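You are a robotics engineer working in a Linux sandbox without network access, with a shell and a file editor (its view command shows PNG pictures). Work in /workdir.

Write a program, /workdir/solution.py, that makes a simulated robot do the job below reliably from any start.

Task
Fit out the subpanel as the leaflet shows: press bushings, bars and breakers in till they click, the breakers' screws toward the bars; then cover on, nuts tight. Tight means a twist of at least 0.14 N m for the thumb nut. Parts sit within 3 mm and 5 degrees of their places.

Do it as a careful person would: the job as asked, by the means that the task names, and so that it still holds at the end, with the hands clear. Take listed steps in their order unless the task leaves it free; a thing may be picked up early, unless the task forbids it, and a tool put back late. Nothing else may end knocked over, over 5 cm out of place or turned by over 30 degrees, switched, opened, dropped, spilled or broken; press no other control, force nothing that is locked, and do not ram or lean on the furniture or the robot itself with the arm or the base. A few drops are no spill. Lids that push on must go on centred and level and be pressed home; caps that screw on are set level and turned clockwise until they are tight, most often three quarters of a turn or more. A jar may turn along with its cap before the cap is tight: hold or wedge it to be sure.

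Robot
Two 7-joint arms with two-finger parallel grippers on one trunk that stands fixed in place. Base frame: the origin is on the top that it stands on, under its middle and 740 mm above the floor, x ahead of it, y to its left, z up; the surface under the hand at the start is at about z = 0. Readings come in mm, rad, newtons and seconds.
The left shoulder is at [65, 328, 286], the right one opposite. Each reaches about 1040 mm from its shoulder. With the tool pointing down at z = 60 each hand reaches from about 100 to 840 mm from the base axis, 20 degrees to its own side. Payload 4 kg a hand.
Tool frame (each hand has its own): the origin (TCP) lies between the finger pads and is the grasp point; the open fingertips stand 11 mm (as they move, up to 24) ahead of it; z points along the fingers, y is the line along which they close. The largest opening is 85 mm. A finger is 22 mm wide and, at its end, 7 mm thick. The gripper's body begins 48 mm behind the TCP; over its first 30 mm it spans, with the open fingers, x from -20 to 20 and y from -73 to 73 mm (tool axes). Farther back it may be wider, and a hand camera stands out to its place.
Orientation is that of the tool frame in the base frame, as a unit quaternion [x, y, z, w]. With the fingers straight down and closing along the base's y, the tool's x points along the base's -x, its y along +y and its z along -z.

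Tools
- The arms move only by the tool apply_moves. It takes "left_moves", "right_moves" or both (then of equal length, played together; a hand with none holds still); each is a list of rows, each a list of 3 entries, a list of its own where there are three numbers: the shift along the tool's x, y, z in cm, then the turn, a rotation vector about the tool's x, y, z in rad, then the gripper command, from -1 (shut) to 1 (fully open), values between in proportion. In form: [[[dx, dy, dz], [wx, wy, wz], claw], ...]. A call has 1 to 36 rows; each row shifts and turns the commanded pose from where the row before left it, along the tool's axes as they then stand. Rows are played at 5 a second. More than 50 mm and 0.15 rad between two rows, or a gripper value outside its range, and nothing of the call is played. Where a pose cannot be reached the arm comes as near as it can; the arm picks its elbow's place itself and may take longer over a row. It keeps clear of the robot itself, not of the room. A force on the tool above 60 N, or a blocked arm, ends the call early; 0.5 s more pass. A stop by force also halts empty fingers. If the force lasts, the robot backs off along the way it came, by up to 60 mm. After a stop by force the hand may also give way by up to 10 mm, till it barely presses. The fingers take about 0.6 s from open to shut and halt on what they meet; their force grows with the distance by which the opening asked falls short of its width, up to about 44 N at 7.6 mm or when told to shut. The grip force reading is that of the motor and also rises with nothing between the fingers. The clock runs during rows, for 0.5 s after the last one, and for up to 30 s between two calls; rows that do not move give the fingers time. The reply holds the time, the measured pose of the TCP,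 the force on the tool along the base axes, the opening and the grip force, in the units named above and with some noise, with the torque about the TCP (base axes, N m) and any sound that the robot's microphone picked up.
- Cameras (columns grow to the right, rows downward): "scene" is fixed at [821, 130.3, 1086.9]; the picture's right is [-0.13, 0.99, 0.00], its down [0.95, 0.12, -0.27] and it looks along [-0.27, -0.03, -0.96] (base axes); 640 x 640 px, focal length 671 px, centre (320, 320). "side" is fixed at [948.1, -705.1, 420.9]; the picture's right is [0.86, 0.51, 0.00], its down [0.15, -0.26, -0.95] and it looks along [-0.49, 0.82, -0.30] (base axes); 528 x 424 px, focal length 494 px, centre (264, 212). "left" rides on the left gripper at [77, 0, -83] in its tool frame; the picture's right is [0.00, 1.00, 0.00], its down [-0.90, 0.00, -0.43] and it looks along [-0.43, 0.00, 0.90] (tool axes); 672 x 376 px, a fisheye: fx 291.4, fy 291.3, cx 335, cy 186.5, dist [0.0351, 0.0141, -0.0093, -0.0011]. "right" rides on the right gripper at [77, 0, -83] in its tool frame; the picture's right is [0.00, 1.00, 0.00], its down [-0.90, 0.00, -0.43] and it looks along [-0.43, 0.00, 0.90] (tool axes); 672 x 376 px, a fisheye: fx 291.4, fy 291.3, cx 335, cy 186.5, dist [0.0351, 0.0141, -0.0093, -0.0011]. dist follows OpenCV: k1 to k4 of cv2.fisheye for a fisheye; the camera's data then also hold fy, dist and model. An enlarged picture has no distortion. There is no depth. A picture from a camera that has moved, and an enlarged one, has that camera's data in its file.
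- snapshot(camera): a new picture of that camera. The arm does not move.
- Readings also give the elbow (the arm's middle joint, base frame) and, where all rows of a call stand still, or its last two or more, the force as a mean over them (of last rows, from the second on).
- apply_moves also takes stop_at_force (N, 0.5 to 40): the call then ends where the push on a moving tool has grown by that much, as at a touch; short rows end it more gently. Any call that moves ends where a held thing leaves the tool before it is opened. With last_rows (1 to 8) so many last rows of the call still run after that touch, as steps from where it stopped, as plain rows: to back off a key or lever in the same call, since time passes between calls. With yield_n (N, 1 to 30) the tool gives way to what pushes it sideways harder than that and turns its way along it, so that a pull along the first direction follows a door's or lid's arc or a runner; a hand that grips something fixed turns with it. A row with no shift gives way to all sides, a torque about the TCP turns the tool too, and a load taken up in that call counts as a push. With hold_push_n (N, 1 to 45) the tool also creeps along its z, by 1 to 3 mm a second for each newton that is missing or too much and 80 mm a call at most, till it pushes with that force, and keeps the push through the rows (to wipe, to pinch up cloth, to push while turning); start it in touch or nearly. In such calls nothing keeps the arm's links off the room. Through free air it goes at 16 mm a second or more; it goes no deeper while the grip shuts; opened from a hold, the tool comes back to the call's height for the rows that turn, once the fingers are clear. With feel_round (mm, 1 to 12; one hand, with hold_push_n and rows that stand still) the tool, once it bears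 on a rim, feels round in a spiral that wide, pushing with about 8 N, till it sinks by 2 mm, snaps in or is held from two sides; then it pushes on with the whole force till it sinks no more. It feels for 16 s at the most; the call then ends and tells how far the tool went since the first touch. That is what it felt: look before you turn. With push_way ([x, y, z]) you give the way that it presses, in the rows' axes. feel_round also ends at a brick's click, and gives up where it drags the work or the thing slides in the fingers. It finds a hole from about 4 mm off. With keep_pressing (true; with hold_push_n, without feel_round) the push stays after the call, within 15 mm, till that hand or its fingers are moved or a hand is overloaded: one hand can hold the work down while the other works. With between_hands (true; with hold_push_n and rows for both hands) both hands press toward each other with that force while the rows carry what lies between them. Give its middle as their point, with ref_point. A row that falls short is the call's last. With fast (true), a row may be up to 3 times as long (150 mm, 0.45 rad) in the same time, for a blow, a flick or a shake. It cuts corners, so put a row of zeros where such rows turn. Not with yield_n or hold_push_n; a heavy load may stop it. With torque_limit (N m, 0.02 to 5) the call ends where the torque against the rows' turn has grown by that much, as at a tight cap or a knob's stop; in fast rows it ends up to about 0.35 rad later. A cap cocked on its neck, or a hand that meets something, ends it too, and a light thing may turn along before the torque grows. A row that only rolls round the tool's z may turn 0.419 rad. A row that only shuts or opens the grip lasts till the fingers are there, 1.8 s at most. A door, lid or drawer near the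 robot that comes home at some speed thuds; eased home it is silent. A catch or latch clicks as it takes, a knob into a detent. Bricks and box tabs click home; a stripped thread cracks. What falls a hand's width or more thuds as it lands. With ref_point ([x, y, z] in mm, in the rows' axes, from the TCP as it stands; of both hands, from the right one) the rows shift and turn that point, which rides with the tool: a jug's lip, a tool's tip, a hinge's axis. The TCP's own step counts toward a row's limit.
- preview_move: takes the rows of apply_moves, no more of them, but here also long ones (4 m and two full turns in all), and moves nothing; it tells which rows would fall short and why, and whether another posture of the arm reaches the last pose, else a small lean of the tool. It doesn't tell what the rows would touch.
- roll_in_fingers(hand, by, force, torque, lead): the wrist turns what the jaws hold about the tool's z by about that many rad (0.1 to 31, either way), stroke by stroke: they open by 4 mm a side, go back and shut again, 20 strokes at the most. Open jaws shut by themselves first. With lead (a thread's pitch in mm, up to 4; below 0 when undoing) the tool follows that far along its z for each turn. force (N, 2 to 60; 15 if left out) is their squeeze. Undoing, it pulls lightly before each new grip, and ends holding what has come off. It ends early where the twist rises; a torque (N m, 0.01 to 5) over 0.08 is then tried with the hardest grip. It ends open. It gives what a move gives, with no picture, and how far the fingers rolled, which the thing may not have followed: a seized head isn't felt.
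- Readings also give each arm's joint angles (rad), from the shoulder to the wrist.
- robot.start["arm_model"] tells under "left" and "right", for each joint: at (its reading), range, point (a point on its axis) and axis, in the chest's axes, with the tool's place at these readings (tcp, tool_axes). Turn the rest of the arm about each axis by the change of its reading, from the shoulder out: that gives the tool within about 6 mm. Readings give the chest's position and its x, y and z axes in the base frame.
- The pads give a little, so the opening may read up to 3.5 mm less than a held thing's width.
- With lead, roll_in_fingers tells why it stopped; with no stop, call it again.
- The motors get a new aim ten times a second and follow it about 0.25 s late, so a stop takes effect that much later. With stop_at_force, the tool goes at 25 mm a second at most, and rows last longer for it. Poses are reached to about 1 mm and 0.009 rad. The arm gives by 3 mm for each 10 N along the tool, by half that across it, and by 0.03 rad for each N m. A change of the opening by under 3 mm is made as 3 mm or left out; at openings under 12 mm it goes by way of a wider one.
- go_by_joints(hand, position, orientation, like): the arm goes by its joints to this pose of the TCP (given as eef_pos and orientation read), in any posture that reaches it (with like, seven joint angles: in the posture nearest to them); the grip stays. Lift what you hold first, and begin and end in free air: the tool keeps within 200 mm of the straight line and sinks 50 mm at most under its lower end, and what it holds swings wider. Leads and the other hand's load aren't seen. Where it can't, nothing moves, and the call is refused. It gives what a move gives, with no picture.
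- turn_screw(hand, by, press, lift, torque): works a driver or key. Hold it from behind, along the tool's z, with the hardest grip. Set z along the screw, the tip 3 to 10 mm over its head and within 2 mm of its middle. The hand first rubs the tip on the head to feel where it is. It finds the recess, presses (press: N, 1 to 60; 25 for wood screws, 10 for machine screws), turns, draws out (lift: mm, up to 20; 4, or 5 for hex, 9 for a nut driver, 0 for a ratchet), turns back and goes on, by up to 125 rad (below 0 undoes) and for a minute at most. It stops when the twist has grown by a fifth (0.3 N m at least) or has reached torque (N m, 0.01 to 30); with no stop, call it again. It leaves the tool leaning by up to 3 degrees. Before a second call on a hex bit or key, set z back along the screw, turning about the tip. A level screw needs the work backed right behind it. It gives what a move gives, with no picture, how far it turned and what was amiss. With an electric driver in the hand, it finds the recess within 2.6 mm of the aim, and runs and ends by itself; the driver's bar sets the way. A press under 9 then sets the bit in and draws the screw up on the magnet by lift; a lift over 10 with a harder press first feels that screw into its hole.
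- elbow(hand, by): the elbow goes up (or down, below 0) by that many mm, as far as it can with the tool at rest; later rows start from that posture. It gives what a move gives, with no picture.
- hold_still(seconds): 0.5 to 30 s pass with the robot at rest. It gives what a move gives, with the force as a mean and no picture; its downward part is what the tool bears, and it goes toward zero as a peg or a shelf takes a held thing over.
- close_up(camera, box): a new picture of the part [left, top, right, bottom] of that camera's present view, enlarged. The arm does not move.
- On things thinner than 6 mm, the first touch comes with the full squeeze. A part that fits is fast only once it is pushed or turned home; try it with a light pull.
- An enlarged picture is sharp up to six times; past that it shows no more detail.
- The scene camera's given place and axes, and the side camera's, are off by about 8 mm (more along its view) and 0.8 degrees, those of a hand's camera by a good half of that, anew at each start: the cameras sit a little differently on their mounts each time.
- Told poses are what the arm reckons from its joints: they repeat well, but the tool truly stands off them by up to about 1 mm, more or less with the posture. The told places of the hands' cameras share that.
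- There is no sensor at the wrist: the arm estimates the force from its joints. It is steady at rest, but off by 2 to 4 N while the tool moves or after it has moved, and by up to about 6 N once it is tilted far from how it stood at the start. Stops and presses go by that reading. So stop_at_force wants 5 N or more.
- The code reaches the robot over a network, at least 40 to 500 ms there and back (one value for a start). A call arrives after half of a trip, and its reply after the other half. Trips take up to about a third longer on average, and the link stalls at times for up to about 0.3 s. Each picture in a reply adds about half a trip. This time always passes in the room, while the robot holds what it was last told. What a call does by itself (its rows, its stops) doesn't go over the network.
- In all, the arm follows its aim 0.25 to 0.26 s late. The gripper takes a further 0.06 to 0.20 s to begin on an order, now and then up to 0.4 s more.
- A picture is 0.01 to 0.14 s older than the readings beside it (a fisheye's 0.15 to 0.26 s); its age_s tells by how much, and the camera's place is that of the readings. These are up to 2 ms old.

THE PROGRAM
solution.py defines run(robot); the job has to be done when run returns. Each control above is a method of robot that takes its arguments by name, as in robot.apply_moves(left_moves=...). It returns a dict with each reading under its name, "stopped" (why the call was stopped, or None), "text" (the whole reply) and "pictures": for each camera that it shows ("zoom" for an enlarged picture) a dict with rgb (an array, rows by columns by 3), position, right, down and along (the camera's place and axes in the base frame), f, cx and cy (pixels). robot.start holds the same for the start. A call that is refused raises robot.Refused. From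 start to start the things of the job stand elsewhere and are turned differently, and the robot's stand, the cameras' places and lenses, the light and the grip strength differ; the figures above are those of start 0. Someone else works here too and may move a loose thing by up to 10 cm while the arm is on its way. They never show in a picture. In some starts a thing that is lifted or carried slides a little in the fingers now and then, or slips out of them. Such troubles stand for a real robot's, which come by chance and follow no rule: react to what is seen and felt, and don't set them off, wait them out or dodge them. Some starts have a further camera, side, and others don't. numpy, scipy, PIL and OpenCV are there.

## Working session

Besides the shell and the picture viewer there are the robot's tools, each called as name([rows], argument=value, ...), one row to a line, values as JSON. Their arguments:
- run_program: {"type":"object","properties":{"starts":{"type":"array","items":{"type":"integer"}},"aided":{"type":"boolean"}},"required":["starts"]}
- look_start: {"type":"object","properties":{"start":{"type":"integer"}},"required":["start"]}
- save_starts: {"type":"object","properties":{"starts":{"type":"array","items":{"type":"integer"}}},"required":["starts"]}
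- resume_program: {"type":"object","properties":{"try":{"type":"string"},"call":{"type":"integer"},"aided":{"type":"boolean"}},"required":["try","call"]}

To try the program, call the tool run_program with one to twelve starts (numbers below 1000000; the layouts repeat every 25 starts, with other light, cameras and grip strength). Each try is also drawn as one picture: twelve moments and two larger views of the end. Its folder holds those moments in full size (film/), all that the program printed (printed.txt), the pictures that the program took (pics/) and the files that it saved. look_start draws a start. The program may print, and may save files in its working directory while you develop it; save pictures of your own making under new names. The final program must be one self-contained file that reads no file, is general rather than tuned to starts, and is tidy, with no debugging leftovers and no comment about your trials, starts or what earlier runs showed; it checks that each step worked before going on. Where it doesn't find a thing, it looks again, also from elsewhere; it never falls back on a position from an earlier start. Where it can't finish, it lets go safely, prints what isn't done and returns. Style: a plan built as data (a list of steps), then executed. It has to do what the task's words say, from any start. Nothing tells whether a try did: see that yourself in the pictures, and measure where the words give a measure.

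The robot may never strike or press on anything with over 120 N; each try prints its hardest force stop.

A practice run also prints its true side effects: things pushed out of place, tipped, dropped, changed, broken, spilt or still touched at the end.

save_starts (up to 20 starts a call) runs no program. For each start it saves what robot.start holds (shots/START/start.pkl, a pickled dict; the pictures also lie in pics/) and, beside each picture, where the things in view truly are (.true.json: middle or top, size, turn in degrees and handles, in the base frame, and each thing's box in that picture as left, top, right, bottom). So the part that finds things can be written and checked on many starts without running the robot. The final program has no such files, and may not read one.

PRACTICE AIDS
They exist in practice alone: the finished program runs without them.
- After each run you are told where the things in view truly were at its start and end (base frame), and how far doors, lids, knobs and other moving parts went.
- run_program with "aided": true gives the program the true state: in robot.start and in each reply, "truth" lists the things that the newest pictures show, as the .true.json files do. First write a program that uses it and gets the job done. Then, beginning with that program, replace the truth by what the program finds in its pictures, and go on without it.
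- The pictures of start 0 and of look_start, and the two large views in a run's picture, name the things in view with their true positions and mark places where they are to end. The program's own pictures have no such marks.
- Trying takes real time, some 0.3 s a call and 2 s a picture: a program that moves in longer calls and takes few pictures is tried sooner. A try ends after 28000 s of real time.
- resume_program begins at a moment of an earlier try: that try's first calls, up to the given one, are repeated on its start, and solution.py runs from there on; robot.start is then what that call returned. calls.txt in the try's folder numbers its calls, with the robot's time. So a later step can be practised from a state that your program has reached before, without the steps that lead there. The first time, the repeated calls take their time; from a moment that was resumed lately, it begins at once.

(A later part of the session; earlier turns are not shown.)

```bash
cd /workdir/dev; cat x_dev.py rp.py t32.py t31.py lib.py rf.sh brief.sh; ls /workdir /workdir/*/ | head -100
```

```text
# ---- dev hooks
import sys, time, pickle, traceback, builtins
np.set_printoptions(precision=1,suppress=True,linewidth=200)
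LOG=open('log.txt','w',buffering=1); REC=open('rec.pkl','wb'); JOB=[None]; N=[0]; T0=time.time()
def log(*a): builtins.print(*a,file=LOG)
def now(): return JOB[0].rig.reading['time_s'] if JOB[0] else 0
def print(*a): log('PRINT',*a); builtins.print('%.0f #%d'%(now(),N[0]),str(' '.join(map(str,a)))[:130])
def slim(x): return {k:({c:{a:b for a,b in p.items() if a!='rgb'} for c,p in v.items()} if k=='pictures' else v) for k,v in x.items()}
class Proxy:
    def __init__(s,r): s.r=r; s.start=r.start; s.Refused=r.Refused; pickle.dump(('start',0,r.start),REC)
    def __getattr__(s,name):
        def f(**k):
            N[0]+=1
            try: x=getattr(s.r,name)(**k)
            except s.Refused as e: log('  #%d REFUSED'%N[0],name,e); raise
            pickle.dump(('reply',N[0],name,slim(x),k),REC); REC.flush()
            h='left' if 'left_moves' in k else 'right' if 'right_moves' in k else k.get('hand')
            if h:
                ex=[l for l in x['text'].splitlines() if not l.startswith(('left','right','chest','time_s','truth','stops so'))]
                o={a:b for a,b in k.items() if a in('stop_at_force','hold_push_n','feel_round','by','torque_limit')}
                log('  #%d %.0f %s %s n%d'%(N[0],x['time_s'],h[0],name[:5],len(k.get(h+'_moves',[]))),o or '',np.array(x[h+'_eef_pos']),'F',np.array(x[h+'_contact_force']),'w',x[h+'_grip_width'],' | '.join(ex).replace('the force on the tool changed by as much as asked','touch')[:200])
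            return x
        return f
def state():
    j=JOB[0]; W=j.world
    return dict(loose=[(p.kind.name,p.frame,p.score) for p in W.loose],ghosts=list(W.ghosts),seats=[(k.name,s) for k,s in W.seats],panel=W.panel,bench=W.bench,mounts=dict(j.cameras.mounts),
      held={h:(g.kind.name,g.frame,g.width,g.seats) for h,g in j.held.items()},step=j.step and j.step.name,failures=list(j.failures),asked=dict(j.rig.asked),reading=slim(j.rig.reading))
def show(p):
    f=inverse(JOB[0].world.bench)@p.frame
    return '%s %s up%s yaw%.0f s%.2f'%(p.kind.name[:6],p.middle.round(),(10*f[2,:3]).round().astype(int),heading(f[:3,0])/DEG,p.score)
def enc(a):
    return ('part',JOB[0].world.loose.index(a)) if isinstance(a,Part) else ('kind',a.name) if isinstance(a,Kind) else a if isinstance(a,(str,tuple)) else None
def hook(cls,name,after=None):
    f=getattr(cls,name)
    def g(self,*a,**k):
        n=N[0]; s=state(); pickle.dump(('state',n,name,[enc(x) for x in a],s),REC); t=time.process_time()
        try: r=f(self,*a,**k)
        except Trouble as e: log('@%d'%n,name,'TROUBLE',e); raise
        if after: log('@%d'%n,name,'cpu%.0f'%(time.process_time()-t),after(s,r,*a))
        return r
    setattr(cls,name,g)
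def diff(a,b): v=as_six(inverse(a)@b); return '%s %s'%(v[:3],v[3:]/DEG)
def a_survey(s,r,k):
    W=JOB[0].world; old=[f for _,f,_ in s['loose']]; new=[p for p in W.loose if not any(gap(p.frame,f)[0]<1e-6 for f in old)]
    gone=[show(Part(KINDS[n],f,c)) for n,f,c in s['loose'] if not any(gap(p.frame,f)[0]<1e-6 for p in W.loose)]
    return 'missing %s'%[k.name for k in KINDS.values() if W.missing(k)>0]+''.join('\n      new '+show(p) for p in new)+''.join('\n      gone '+p for p in gone)
hook(World,'survey',a_survey)
hook(World,'inspect',lambda s,r,h,p:show(p)+' moved '+diff(s['loose'][JOB[0].world.loose.index(p)][1],p.frame))
hook(World,'measure_panel',lambda s,r,*a:diff(JOB[0].world.bench,JOB[0].world.panel))
hook(World,'measure_stud',lambda s,r,*a:diff(JOB[0].world.bench,JOB[0].world.panel))
hook(Job,'examine',lambda s,r,h,k:'s%.2f %s %s'%(r.score,JOB[0].held[k].kind.name,diff(inverse(s['held'][k][1]),inverse(JOB[0].held[k].frame))))
hook(Job,'in_place',lambda s,r,h,p:'%s %s'%(r,diff(JOB[0].world.panel@JOB[0].step.seat,p.frame)))
hook(Job,'lower',lambda s,r,*a:'%.1f'%r)
hook(Planner,'next_pick',lambda s,m:'%s w%d tilt%.0f cost%.1f %s'%(m.hand,m.grip.width,tilt_of(m.tool)/DEG,m.cost,show(m.part)))
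hook(Job,'let_go',lambda s,r,*a:'off '+diff(JOB[0].world.panel@JOB[0].step.seat,pose(r.frame[:3,3],JOB[0].world.panel[:3,:3]))[:-16])
_al=Cameras.align
def align(self,h,a,b): r=_al(self,h,a,b); log('align',h,len(b),as_six(self.mounts[h])*[1,1,1,1e3,1e3,1e3],r[:3,3]); return r
Cameras.align=align
for _n in('hand_over','set_down','recover','bring_home'): hook(Job,_n)
_init=Job.__init__
def init(self,r): _init(self,r); JOB[0]=self
Job.__init__=init
_fit=Job.fit_part
def fit_part(self,st): log('=== %s at %.0f s, #%d, real %.0f'%(st.name,now(),N[0],time.time()-T0)); pickle.dump(('state',N[0],'step',[st.name],state()),REC); _fit(self,st)
Job.fit_part=fit_part
_run=run
def run(robot):
    try: _run(Proxy(robot))
    except Exception: log(traceback.format_exc()); builtins.print(traceback.format_exc()[-500:])
    REC.flush()
"""Replays recorded moments: job=at(run,n,name) gives a Job whose robot answers with the recorded replies from call n+1."""
from lib import *
import lib
np.set_printoptions(precision=1)
_C={}
def rec(run):
    if run not in _C:
        R=records(f'../runs/{run}/rec.pkl'); _C[run]=(R[0][2],{r[1]:r for r in R if r[0]=='reply'},[r for r in R if r[0]=='state'])
    return _C[run]
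@lru_cache(None)
def files(run):
    R=rec(run)[1]; ns=[n for n in R if R[n][3].get('pictures')]
    fs=sorted(glob.glob(f'../runs/{run}/pics/*.png'),key=lambda f:int(os.path.basename(f).split('_')[0])); fs=[f for f in fs if int(os.path.basename(f).split('_')[0])]
    return dict(zip(ns,fs[-len(ns):] if len(fs)>len(ns)+1 else fs))
def reply(run,n):
    x=dict(rec(run)[1][n][3]); x['pictures']={c:dict(p,rgb=np.array(Image.open(files(run)[n]).convert('RGB'))) for c,p in x.get('pictures',{}).items()}
    return x
class Replay:
    class Refused(Exception): pass
    def __init__(s,run,n): s.run,s.n,s.start=run,n,rec(run)[0]
    def __getattr__(s,name):
        def f(**k):
            s.n+=1; assert rec(s.run)[1][s.n][2]==name,(name,s.n); return reply(s.run,s.n)
        return f
def moments(run,name): return [r[1] for r in rec(run)[2] if r[2]==name]
def at(run,n,name):
    _,_,_,args,s=[r for r in rec(run)[2] if r[1]==n and r[2]==name][-1]; j=Job(Replay(run,n)); W=j.world
    W.loose=[Part(KINDS[k],f,c) for k,f,c in s['loose']]; W.ghosts=list(s['ghosts']); W.seats=[(KINDS[k],f) for k,f in s['seats']]; W.panel,W.bench=s['panel'],s['bench']
    j.cameras.mounts.update(s['mounts']); j.held={h:Grip(KINDS[k],f,w,st) for h,(k,f,w,st) in s['held'].items()}
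    j.step=next((p for p in PLAN if p.name==s['step']),None); j.failures=list(s['failures']); j.rig.asked=dict(s['asked']); j.rig.reading=s['reading']
    j.args=[W.loose[a[1]] if isinstance(a,tuple) and a[0]=='part' else KINDS[a[1]] if isinstance(a,tuple) and a[0]=='kind' else a for a in args]
    look=j.cameras.look; j.views=[]
    j.cameras.look=lambda *a:(j.views.append(look(*a)),j.views[-1])[1]
    return j
def diff(a,b): v=as_six(inverse(a)@b); return '%s %s'%(v[:3],v[3:]/DEG)
from rp import *
import random
random.seed(int(sys.argv[1])); ims=[]; runs=[os.path.basename(p) for p in sorted(glob.glob('../runs/021_start*'))]
todo=[(r,n) for r in runs for n in moments(r,'inspect')]; random.shuffle(todo)
for run,n in todo[:22]:
    j=at(run,n,'inspect'); h,p=j.args
    try: j.world.inspect(h,p)
    except Trouble: continue
    v=j.views[0]; W=j.world; t=time.time(); c=p.middle+np.array([random.uniform(-25,25),random.uniform(-25,25),0]); c[2]=W.floor(p.kind,c)+0.45*min(50,p.kind.shape.radius)
    v.pass_over(W.screens(p)[1:]); F=tumbled(family(p.kind),[(v,c)],W.floor,W.screens(p),10)
    def off(q): 
        d=min(gap(q.frame@s,p.frame)[1] for s in p.kind.symmetries); return np.linalg.norm(q.middle-p.middle),d/DEG
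    wrong=[q.score for q in F if off(q)[0]>6 or off(q)[1]>15]
    print(run[9:],p.kind.name[:7],'%.2f'%p.score,'->',F and '%s %.2f off %.1f %.0f'%(F[0].kind is p.kind,F[0].score,*off(F[0])),'wrong %.2f'%max(wrong+[0]),'%.1fs'%(time.time()-t))
from rp import *
ims=[]
for run,n0 in (('021_start15',195),('021_start20',540),('021_start2',500)):
    ns=[m for m in moments(run,'survey') if m>=n0]; j=at(run,ns[0],'survey'); 
    try: j.world.survey(j.step.kind)
    except Exception as e: print('err',e)
    W=j.world
    for p in W.loose:
        f=inverse(W.bench)@p.frame; print(run[4:],p.kind.name,carry(inverse(W.bench),p.middle),f[2,:3],'%.2f'%p.score) if p.kind is j.step.kind or run=='021_start2' else 0
    tgt=[p.middle for p in W.loose if p.kind is j.step.kind] or [np.array([686,339,21.])]
    v=min(j.views,key=lambda v:np.abs(v.project(tgt[0])[0]-v.size/2).max()); ims.append(cv2.resize(draw(v,[(p.kind.shape,p.frame) for p in W.loose]),(520,520)))
    print([ (t['name'],t['centre'],t['tilt']) for t in reply(run,ns[0]+1)['truth'] if np.linalg.norm(t['centre']-tgt[0])<30])
grid(ims,3)
import glob,pickle,json,sys,time,os
from PIL import Image
for _f in sorted(glob.glob('/workdir/dev/src/*.py')): exec(compile(open(_f).read(),_f,'exec'))
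np.set_printoptions(precision=2,suppress=True,linewidth=170)
def start(i): return pickle.load(open(f'/workdir/shots/{i}/start.pkl','rb'))
def truth(i):
    th={}
    for f in sorted(glob.glob(f'/workdir/shots/{i}/pics/*.true.json')):
        for t in json.load(open(f))['things']:
            th.setdefault((t['name'],tuple(t['centre'])),dict(t,cams=[]))['cams'].append(f.split('_')[-1].split('.')[0])
    return list(th.values())
def true_panel(i):
    c=[t for t in truth(i) if 'cover' in t['name']][0]
    for yaw in (c['yaw']-90,c['yaw']+90):
        if 0<yaw%360<180: return pose(c['centre'],turn(Z*yaw*DEG))@pose([252,20,-22])
def draw(v,items,up=1,gam=.7,others=()):
    im=(255*(cv2.resize(v.rgb,None,fx=up,fy=up,interpolation=cv2.INTER_CUBIC)/255.)**gam).astype(np.uint8)
    for it in items:
        shape,frame=it[:2]
        i=visible_edges(v,shape,frame,others); uv=v.project(carry(frame,shape.points[i]))[0]
        for u in (uv+.5)*up-.5: cv2.circle(im,tuple(np.round(u*16).astype(int)),12,(255,0,255),-1,cv2.LINE_AA,4)
        if len(it)>2 and len(uv): cv2.putText(im,it[2],(int(uv[:,0].min()*up),int(uv[:,1].min()*up-3)),0,.45,(0,0,0),3); cv2.putText(im,it[2],(int(uv[:,0].min()*up),int(uv[:,1].min()*up-3)),0,.45,(255,255,0),1)
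    return im
def grid(ims,n,out='a.png',scale=1):
    H=max(i.shape[0] for i in ims); W=max(i.shape[1] for i in ims)
    o=np.zeros(((len(ims)+n-1)//n*H,n*W,3),np.uint8)
    for k,i in enumerate(ims): o[k//n*H:k//n*H+i.shape[0],k%n*W:k%n*W+i.shape[1]]=i
    if scale!=1: o=cv2.resize(o,None,fx=scale,fy=scale,interpolation=cv2.INTER_AREA)
    Image.fromarray(o).save(out)
def records(f):
    out=[]
    with open(f,'rb') as h:
        while True:
            try: d=pickle.load(h)
            except EOFError: break
            out+=d if isinstance(d,list) else [d]
    return out
def view_of(d,mounts):
    p=dict(d['pic'])
    if 'jpg' in p: p['rgb']=cv2.imdecode(p['jpg'],1)
    return View(d['cam'],p,mounts,[(hand_shape(round(w),h!=d['cam']),d[h],2.) for h,w in zip(HANDS,d['w'])])
f(){ for i in $*; do OMP_NUM_THREADS=1 timeout 130 python fake.py $i 2>&1 | sed -E 's/bushing\[[^;]*t0\][^;]*; //g; s/thumb n\[. w20 t0\][^;]*; //g; s/[0-9]+ A br\[. w44 t0\][^;]*; //g'; done; }
f $1 > o1.txt & f $2 > o2.txt; wait; cat o1.txt o2.txt
# one line per try: touches (L), pushes (p), clicks (*), troubles (T)
for d in $*; do echo -n "$(basename $d): "; awk '/^===/{printf "|%s%s", $2,substr($3,1,1)} /lower cpu/{printf " %s",$4} /hold_push_n/{match($0,/hold_push_n.: [0-9]+/); p=substr($0,RSTART+14,RLENGTH-14)} /snap/{printf " p%s*",p; p=""} /in_place/{printf " (%s)",$4} /^PRINT/{printf " T"} END{print ""}' $d/log.txt; done
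/workdir:
dev
pics
runs
shots
solution.py
start0

/workdir/dev/:
a.png
b.png
base.py
boxfit.pkl
brief.sh
build.py
c.png
cal0.py
cal1.py
cat.py
d5.pkl
d6.pkl
e1.py
fake.py
fbox.py
fitdims.py
fparts.py
fparts2.py
g.py
inhand.pkl
kin0.py
lib.py
m0.png
m1.pkl
m12.png
m18.png
m24.png
m6.png
mont.py
o1.txt
o2.txt
prep.py
prof.py
r10.sh
rect.py
rf.sh
rp.py
show.py
src
sub.py
t1.py
t10.py
t11.py
t12.py
t13.py
t14.py
t15.py
t16.py
t17.py
t18.py
t19.py
t2.py
t20.py
t21.py
t22.py
t23.py
t24.py
t25.py
t26.py
t27.py
t28.py
t29.py
t3.py
t30.py
t31.py
t32.py
t4.py
t5.py
t6.py
t7.py
t8.py
t9.py
t_gxz.png
t_gy10.png
t_gy25.png
t_gy47.png
t_gy85.png
touch.pkl
tr.py
v0.pkl
x1.py
x2.py
x3.py
x4.py
x5.py
x6.py
x_common.py
x_cut.py
x_dev.py
```

```bash
cd /workdir/dev; cat fake.py; cat sub.py; cat build.py
```

```text
"""Kinematic dry run of the job: no pictures, parts from parts.pkl."""
from lib import *
import traceback
class Fake:
    class Refused(Exception): pass
    def __init__(s,i):
        s.start=start(i); s.arms={h:Arm(s.start,h) for h in HANDS}; s.t=0; s.n=0
        s.q={h:np.array(s.start[f'{h}_joint angles']) for h in HANDS}; s.w={h:85. for h in HANDS}
        s.T={h:s.arms[h].chain(s.q[h])[0] for h in HANDS}; s.counts={}
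    def reply(s,text='',stopped=None,**k):
        d=dict(text=text,stopped=stopped,time_s=s.t,**k); s.n+=1
        for h in HANDS:
            d[f'{h}_eef_pos']=s.T[h][:3,3].copy(); d[f'{h}_orientation']=Rotation.from_matrix(s.T[h][:3,:3]).as_quat()
            d[f'{h}_joint angles']=s.q[h].copy(); d[f'{h}_grip_width']=s.w[h]; d[f'{h}_contact_force']=[0,0,0]
        return d
    def apply_moves(s,left_moves=None,right_moves=None,**o):
        h='left' if left_moves else 'right'; rows=left_moves or right_moves; s.t+=.8+.2*len(rows)
        for d,w,g in rows:
            assert np.linalg.norm(d)<5.01 and np.linalg.norm(w)<.151,(d,w)
            G=s.T[h]@pose(np.array(d)*10,turn(w)); q=s.arms[h].follow(s.q[h],G,rounds=10)
            if q is None or s.arms[h].slack(q)<0: print('   !! unreachable',h,G[:3,3],q); return s.reply()
            s.q[h]=q; s.T[h]=G; s.w[h]=(g+1)*42.5 if g>-1 else s.width(h)
        return s.reply('heard: snap' if 'hold_push_n' in o else '')
    def elbow(s,hand,by):
        q=s.arms[hand].follow(s.q[hand],s.T[hand],True,14); s.t+=3; s.counts['elbow']=s.counts.get('elbow',0)+1
        if q is not None: s.q[hand]=q
        return s.reply()
    def go_by_joints(s,hand,position,orientation,like):
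        s.t+=np.abs(s.q[hand]-like).max()/.3; s.counts['joints']=s.counts.get('joints',0)+1
        s.q[hand]=np.array(like); s.T[hand]=pose(position,Rotation.from_quat(orientation).as_matrix()); return s.reply()
    def roll_in_fingers(s,**k): return s.reply(stopped='twist',**{'fingers rolled':0})
ATTEMPTS=2
import lib; lib.ATTEMPTS=2
def dry(i,verbose=True,parts=None):
    f=Fake(i); job=Job(f); M,P=pickle.load(open(f'../runs/012_start{i}/cal.pkl','rb')); W=job.world
    for h in HANDS: job.rise(h,HIGH-job.rig.tool(h)[2,3]); job.park(h)
    W.panel=W.bench=P; W.loose=[Part(KINDS[n],fr,sc) for n,fr,sc in parts or pickle.load(open(f'../runs/012_start{i}/parts.pkl','rb'))]
    W.survey=W.inspect=W.measure_panel=W.measure_stud=lambda *a:None; job.in_place=lambda h,p:True; job.examine=lambda h,k:job.held[k].part(job.rig.tool(k))
    job.lower=lambda hand,tool,beyond:(job.rig.go(hand,tool),0)[1]
    co=job.close_on; held={}; ev=[]
    f.width=lambda h:held.get(h,0)
    def close_on(h,g,tool,*a):
        held[h]=g.width; ev.append('%s w%d t%d'%(h[0].upper(),g.width,tilt_of(tool)/DEG)); co(h,g,tool,*a)
    job.close_on=close_on; sd=job.set_down
    job.set_down=lambda h:(ev.append('down(%s)'%job.held[h].kind.name[:2]),sd(h),ev.append(str(carry(inverse(P),W.loose[-1].middle).round()[:2])))
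    tv=job.rig.travel
    def travel(h,G,*a):
        try: tv(h,G,*a)
        except Trouble: print('TRAVEL',h,job.rig.tool(h)[:3,3],job.rig.joints(h),'->',G[:3,3],G[:3,2],job.rig.arms[h].posture(G)); raise
    job.rig.travel=travel
    for st in PLAN:
        t0=time.time(); t=f.t; ev.clear(); ok=job.persist(st.name,partial(job.fit_part,st))
        print(f'{st.name[:7]}[{" ".join(ev)}] {f.t-t:.0f}s/{time.time()-t0:.1f}'+('' if ok else ' FAILED'),end='; ',flush=True)
        if not ok: break
    print('\n== start',i,'robot %.0f s'%f.t,f.n,'calls',f.counts)
if __name__=='__main__':
    for i in map(int,sys.argv[1:]): dry(i)
def sub(f,a,b):
    s=open('/workdir/dev/src/'+f).read(); assert s.count(a)==1,(f,s.count(a),a); open('/workdir/dev/src/'+f,'w').write(s.replace(a,b))
def between(f,a,b,new):
    s=open('/workdir/dev/src/'+f).read(); assert s.count(a)==1,(f,s.count(a),a); i=s.index(a); j=s.index(b,i) if b else len(s); open('/workdir/dev/src/'+f,'w').write(s[:i]+new+s[j:])
import sys,glob,os
os.chdir(os.path.dirname(os.path.abspath(__file__)))
def source(extra=()):
    return '\n\n'.join(open(f).read().rstrip('\n')+'\n' for f in sorted(glob.glob('src/*.py'))+list(extra))
if __name__=='__main__':
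    open('../solution.py','w').write(source(sys.argv[1:]))
    print(len(open('../solution.py').read().splitlines()),'lines')
```

```bash
cd /workdir/runs; for d in 020_start* 021_start*; do echo "$(basename $d): $(grep '^PRINT' $d/log.txt | cut -c7-75 | uniq -c | sed 's/^ *//' | tr '\n' ';' | cut -c1-420)"; done; echo; for d in 021_start*; do awk '/survey cpu/{n++} n==1&&/^      new/{printf "%s:%s ", substr($2,1,4), substr($NF,3)} END{print ""}' $d/log.txt; done
```

```text
020_start0: 1 bushing 1: the right hand shut to 0.0 mm, not on the bushing;1 The subpanel is fitted out.;
020_start1: 6 20 A breaker in slot 7: the right hand has no free way down;1 The subpanel is fitted out.;
020_start4: 1 The subpanel is fitted out.;
020_start5: 1 bushing 3: the right hand shut to 0.0 mm, not on the bushing;1 60 A breaker in slot 1: the 60 A breaker is not where it was seen;1 60 A breaker in slot 1: stopped in row 4 (left hand): the held thing ;1 20 A breaker in slot 7: stopped in row 4 (left hand): the held thing ;1 The subpanel is fitted out.;
020_start6: 1 bushing 1: stopped in row 13 (right hand): the held thing left the to;8 bushing 3: no bushing is seen;1 Not done: bushing 3, neutral bar, ground bar, 60 A breaker in slot 1,;
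020_start7: 2 20 A breaker in slot 3: the right hand has no free way;1 20 A breaker in slot 7: the left hand did not get to the 20 A breaker;1 The subpanel is fitted out.;
021_start10: 1 The subpanel is fitted out.;
021_start11: 1 bushing 2: the right hand shut to 0.0 mm, not on the bushing;1 The subpanel is fitted out.;
021_start14: 10 getting ready: the right hand has no free way;1 Not done: bushing 1, bushing 2, bushing 3, neutral bar, ground bar, 6;
021_start15: 10 ground bar: no ground bar can be taken;1 Not done: ground bar, 60 A breaker in slot 1, 20 A breaker in slot 3,;
021_start18: 1 The subpanel is fitted out.;
021_start19: 1 20 A breaker in slot 7: stopped in row 4 (left hand): the held thing ;1 thumb nut 1: stopped in row 4 (left hand): the held thing left the to;1 The subpanel is fitted out.;
021_start2: 1 15 A breaker in slot 5: stopped in row 4 (left hand): the held thing ;10 20 A breaker in slot 7: no 20 A breaker is seen;1 Not done: 20 A breaker in slot 7, 15 A breaker in slot 8, cover, thum;
021_start20: 10 15 A breaker in slot 8: no 15 A breaker can be taken;1 Not done: 15 A breaker in slot 8, cover, thumb nut 1, thumb nut 2;
021_start21: 1 bushing 3: the bushing has left the right hand;1 The subpanel is fitted out.;
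021_start3: 1 thumb nut 1: the nut is not tight on the cover;1 thumb nut 1: the nut does not go into its place;1 thumb nut 1: the right hand did not get to the nut: stopped in row 6 ;3 thumb nut 1: the right hand did not get to the nut: stopped in row 7 ;1 thumb nut 1: the right hand did not get to the nut: stopped in row 6 ;1 thumb nut 1: the nut has left the right hand;2 thumb nut 1: no nut is seen;1 Not done: thumb nut 1, thu
021_start8: 1 The subpanel is fitted out.;
021_start9: 1 bushing 1: the bushing has left the left hand;1 bushing 1: the right hand shut to 0.0 mm, not on the bushing;1 bushing 1: the bushing does not go into its place;10 bushing 3: no bushing is seen;1 Not done: bushing 3, neutral bar, ground bar, 60 A breaker in slot 1,;

leaf:.64 cove:.83 60:.76 15:.74 15:.72 15:.64 20:.55 neut:.57 grou:.79 bush:.74 bush:.69 bush:.61 nut:.82 nut:.77 20:.51 30:.50 
leaf:.53 cove:.80 60:.55 15:.75 15:.73 20:.66 15:.64 20:.61 30:.57 grou:.70 bush:.65 bush:.61 bush:.55 nut:.64 nut:.64 tray:.42 neut:.52 

cove:.77 60:.78 15:.82 15:.79 30:.60 20:.58 20:.55 15:.52 neut:.55 bush:.80 bush:.76 bush:.75 nut:.69 nut:.66 leaf:.51 tray:.37 grou:.41 
cove:.80 60:.63 15:.65 30:.59 20:.58 neut:.68 grou:.82 bush:.70 bush:.70 bush:.65 nut:.78 nut:.74 leaf:.45 tray:.46 20:.50 15:.49 15:.49 
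cove:.81 60:.71 15:.80 15:.78 15:.75 20:.69 20:.63 30:.62 neut:.69 grou:.74 bush:.80 bush:.77 bush:.75 nut:.71 nut:.69 leaf:.46 tray:.44 
cove:.80 60:.77 15:.80 15:.78 15:.70 30:.57 neut:.65 grou:.81 bush:.80 bush:.79 bush:.77 nut:.67 nut:.61 leaf:.50 tray:.37 
cove:.76 tray:.55 60:.74 20:.63 15:.60 15:.59 30:.56 grou:.74 bush:.75 bush:.75 bush:.73 nut:.69 nut:.62 leaf:.48 20:.49 15:.46 neut:.46 
cove:.80 60:.70 15:.79 20:.67 15:.61 neut:.69 grou:.64 bush:.72 bush:.67 bush:.66 nut:.72 nut:.63 tray:.45 30:.50 15:.42 leaf:.41 
leaf:.65 cove:.79 60:.62 15:.72 15:.67 20:.66 15:.58 30:.56 20:.52 neut:.56 grou:.78 bush:.60 bush:.60 bush:.58 nut:.69 nut:.60 
leaf:.61 cove:.82 60:.69 15:.76 15:.75 15:.73 20:.67 20:.55 30:.53 neut:.62 grou:.74 bush:.66 bush:.64 bush:.59 nut:.75 nut:.70 tray:.36 
leaf:.64 cove:.78 60:.81 15:.77 15:.72 20:.66 15:.65 30:.60 20:.53 neut:.67 grou:.68 bush:.69 bush:.69 bush:.69 nut:.86 nut:.82 tray:.44 
```

```bash
cd /workdir/runs; bash ../dev/brief.sh 021_start*; grep -h "has left\|left the" 02[01]_start*/log.txt | cut -c1-200 | head -30
```

```text
021_start10: |bushing1 1.3 p25*|bushing2 1.5 p15*|bushing3 1.2 p15*|neutralb 2.7 p25*|groundb 2.9 p25*|60A 2.3 p35*|20A 5.1 6.2 5.9 5.1 6.8 4.8 6.4 5.5 5.6 7.0 7.0 5.5 7.1 7.1 7.4 5.5 7.3 5.6 p15*|15A 3.9 3.4 p35*|15A 2.8 p25*|30A 4.1 3.7 4.3 4.3 4.2 2.7 p35*|20A 1.1 p25*|15A 1.1 p25*|covera -0.1 (True)|thumbn 4.8 (True)|thumbn 5.0 (True) T
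021_start11: |bushing1 1.5 p25*|bushing2 T|bushing2 1.5 p25*|bushing3 1.3 (True) p30*|neutralb 4.0 4.0 7.1 7.3 4.0 5.6 4.1 7.3 5.9 8.1 5.7 9.0 9.2 9.1 7.9 9.1 8.2 5.3 p15*|groundb 3.6 5.1 3.4 p15*|60A 0.3 p35*|20A 3.5 6.0 3.6 3.8 5.3 6.0 4.0 3.6 4.9 5.8 4.8 4.8 4.3 6.1 6.1 4.8 4.9 3.9 p45*|15A 1.5 p25*|15A 3.3 p45*|30A 3.8 6.1 3.9 1.5 p15*|20A 0.9 p25*|15A 0.7 p35*|covera -0.8 (True)|thumbn 5.5 (True)|thumbn 4.5 (True) T
021_start14:  T T T T T T T T T T T
021_start15: |bushing1 1.2 p25*|bushing2 0.9 p15*|bushing3 1.2 p25*|neutralb 2.3 p25*|groundb -0.1 T|groundb T|groundb T|groundb T|groundb T|groundb T|groundb T|groundb T|groundb T|groundb T T
021_start18: |bushing1 1.6 p25*|bushing2 1.8 p15*|bushing3 0.9 (True) p30*|neutralb 2.8 p35*|groundb 2.7 p15*|60A 1.2 p25*|20A 1.0 p25*|15A 3.6 3.3 p15*|15A 0.8 p25*|30A 3.9 1.9 p35*|20A 1.8 p35*|15A 1.2 p25*|covera -0.5 (True)|thumbn 5.0 (True)|thumbn 4.2 (True) T
021_start19: |bushing1 1.4 p25*|bushing2 1.5 (True) p30*|bushing3 1.2 p25*|neutralb 2.1 p35*|groundb 3.0 p15*|60A 2.9 p35*|20A 3.8 3.8 4.0 4.7 3.6 5.4 4.5 3.7 4.1 4.9 4.1 6.4 5.7 6.2 5.2 5.7 5.8 3.0 p25*|15A 2.1 p25*|15A -0.3 2.9 p15*|30A 3.6 3.2 p15*|20A T|20A 0.0 p35*|15A 0.2 3.0 p35*|covera -0.8 (True)|thumbn T|thumbn 5.4 (True)|thumbn 5.6 (True) T
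021_start2: |bushing1 1.0 p25*|bushing2 3.7 4.5 0.9 p25*|bushing3 1.2 p25*|neutralb 2.4 p25*|groundb 2.9 p15*|60A 3.1 p25*|20A 3.3 p25*|15A 3.8 3.5 p45*|15A T|15A 0.8 p25*|30A 3.9 4.2 5.4 4.2 4.5 3.3 p25*|20A T|20A T|20A T|20A T|20A T|20A T|20A T|20A T|20A T|20A T T
021_start20: |bushing1 1.2 p25*|bushing2 0.6 p15*|bushing3 -1.3 p25*|neutralb 1.7 p15*|groundb 2.1 p25*|60A 0.3 p45*|20A 0.5 6.8 7.2 8.6 7.0 9.4 7.0 8.8 8.9 9.3 8.8 8.4 6.8 9.2 8.4 9.1 7.7 8.7 6.9 p* -0.5|15A 1.2 p35*|15A 2.5 p25*|30A 3.7 5.9 1.3 p15*|20A 1.6 0.7 p25*|15A T|15A T|15A T|15A T|15A T|15A T|15A T|15A T|15A T|15A T T
021_start21: |bushing1 1.2 p25*|bushing2 1.5 p15*|bushing3 T|bushing3 -0.3 1.4 p25*|neutralb 3.0 p35*|groundb -3.5 2.7 p35*|60A 1.0 p35*|20A 0.9 p35*|15A 3.2 p15*|15A 10.0 10.9 10.0 10.1 10.0 9.4 9.7 10.1 11.1 11.4 10.3 11.5 9.9 10.9 10.7 9.7 11.0 11.0 3.9 3.8 3.6 4.0 3.9 3.8 3.9 5.2 1.9 p25*|30A -0.5 1.0 p25*|20A -1.7 3.3 p25*|15A 3.2 p15*|covera 8.5 11.1 12.4 11.9 10.6 -1.1 (True)|thumbn 5.2 (True)|thumbn 4.8 (True) T
021_start3: |bushing1 1.0 p25*|bushing2 0.8 p15*|bushing3 1.4 p25*|neutralb 4.3 4.2 4.5 7.3 4.0 3.9 4.2 6.1 3.6 5.8 7.1 3.9 6.6 6.5 5.9 6.0 4.8 3.0 p35*|groundb 3.6 3.5 p25*|60A 1.1 p25*|20A 3.7 5.9 3.8 2.9 p25*|15A 1.0 p25*|15A 3.3 p15*|30A 5.7 5.8 6.2 6.1 6.2 6.1 5.7 5.6 5.8 5.2 5.9 8.0 7.2 8.1 5.6 7.0 6.5 4.0 p15*|20A 1.1 p25*|15A 0.5 p15*|covera -0.4 (True)|thumbn 3.1 (False) T|thumbn 10.7 10.3 10.6 10.1 10.0 10.3 10.0 10.3 9.8 10.3 10.3 10.2 10.4 10.1 10.1 10.2 9.7 9.7 9.9 10.1 10.0 9.8 9.8 9.6 9.6 9.7 10.2 10.1 10.1 9.9 10.3 10.1 10.0 9.9 10.0 9.6 10.3 10.5 10.4 10.3 10.4 10.5 10.1 10.1 10.1 10.6 10.3 10.4 10.7 10.5 10.4 10.5 10.3 10.0 T 11.0|thumbn T|thumbn T|thumbn T|thumbn T|thumbn T|thumbn T|thumbn T|thumbn T T
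021_start8: |bushing1 0.9 p25*|bushing2 1.5 p25*|bushing3 1.7 (True) p30*|neutralb 4.3 5.9 3.8 5.8 3.6 3.4 p15*|groundb 2.2 p25*|60A 1.1 p35*|20A 3.2 p15*|15A 4.8 4.6 4.7 4.6 5.4 4.4 4.6 4.7 4.6 4.2 4.5 6.0 6.9 5.4 4.8 4.5 5.3 4.1 p15*|15A 4.9 4.6 4.9 4.8 4.7 3.3 p25*|30A 4.1 3.8 4.2 4.7 4.1 4.1 4.6 4.4 4.1 1.8 p35*|20A 1.4 p25*|15A 2.2 p15*|covera -0.8 (True)|thumbn 4.0 (True)|thumbn 3.6 (True) T
021_start9: |bushing1 T|bushing1 T|bushing1 T -0.6|bushing1 p* 14.8|bushing2 1.1 (True) p30*|bushing3 T|bushing3 T|bushing3 T|bushing3 T|bushing3 T|bushing3 T|bushing3 T|bushing3 T|bushing3 T|bushing3 T T
  #307 470 l apply n4  [592.  258.4 141.2] F [ 0.8 -0.7  1.6] w 0.0 stopped in row 4 (left hand): the held thing left the tool; the commanded pose is now the measured one
PRINT 60 A breaker in slot 1: stopped in row 4 (left hand): the held thing left the tool; the commanded pose is now the measured one
  #552 845 l apply n4  [497.5 227.9 122.7] F [0.9 0.9 2.5] w 4.8 stopped in row 4 (left hand): the held thing left the tool; the commanded pose is now the measured one
PRINT 20 A breaker in slot 7: stopped in row 4 (left hand): the held thing left the tool; the commanded pose is now the measured one
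  #49 123 r apply n13  [374.5 -29.2 141.8] F [-1.2 -1.   2.1] w 0.0 heard: thud | stopped in row 13 (right hand): the held thing left the tool; the commanded pose is now the measured one
@48 bring_home TROUBLE stopped in row 13 (right hand): the held thing left the tool; the commanded pose is now the measured one
PRINT bushing 1: stopped in row 13 (right hand): the held thing left the tool; the commanded pose is now the measured one
  #517 768 l apply n4  [742.4 228.3 156.8] F [0.  1.8 0.5] w 0.0 stopped in row 4 (left hand): the held thing left the tool; the commanded pose is now the measured one
PRINT 20 A breaker in slot 7: stopped in row 4 (left hand): the held thing left the tool; the commanded pose is now the measured one
  #684 1024 l apply n4  [612.1   7.2 127.9] F [ 0.9 -0.3 -0.8] w 0.0 stopped in row 4 (left hand): the held thing left the tool; the commanded pose is now the measured one
PRINT thumb nut 1: stopped in row 4 (left hand): the held thing left the tool; the commanded pose is now the measured one
  #395 783 l apply n4  [693.1 180.9 120.4] F [0.7 0.7 1.8] w 0.0 stopped in row 4 (left hand): the held thing left the tool; the commanded pose is now the measured one
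PRINT 15 A breaker in slot 5: stopped in row 4 (left hand): the held thing left the tool; the commanded pose is now the measured one
  #123 240 r apply n12 {'stop_at_force': 10} [398.1  88.3  84.7] F [-0.3 -0.4  0.4] w 0.0 stopped in row 7 (right hand): the held thing left the tool; the commanded pose is now the measured one
@125 examine TROUBLE the bushing has left the right hand
@118 bring_home TROUBLE the bushing has left the right hand
PRINT bushing 3: the bushing has left the right hand
@980 examine TROUBLE the nut has left the right hand
@979 bring_home TROUBLE the nut has left the right hand
PRINT thumb nut 1: the nut has left the right hand
  #58 123 l apply n12 {'stop_at_force': 10} [366.9 -26.   64.4] F [-1.4  2.8  3.4] w 0.0 stopped in row 12 (left hand): the held thing left the tool; the commanded pose is now the measured one
@60 examine TROUBLE the bushing has left the left hand
@53 bring_home TROUBLE the bushing has left the left hand
PRINT bushing 1: the bushing has left the left hand
```

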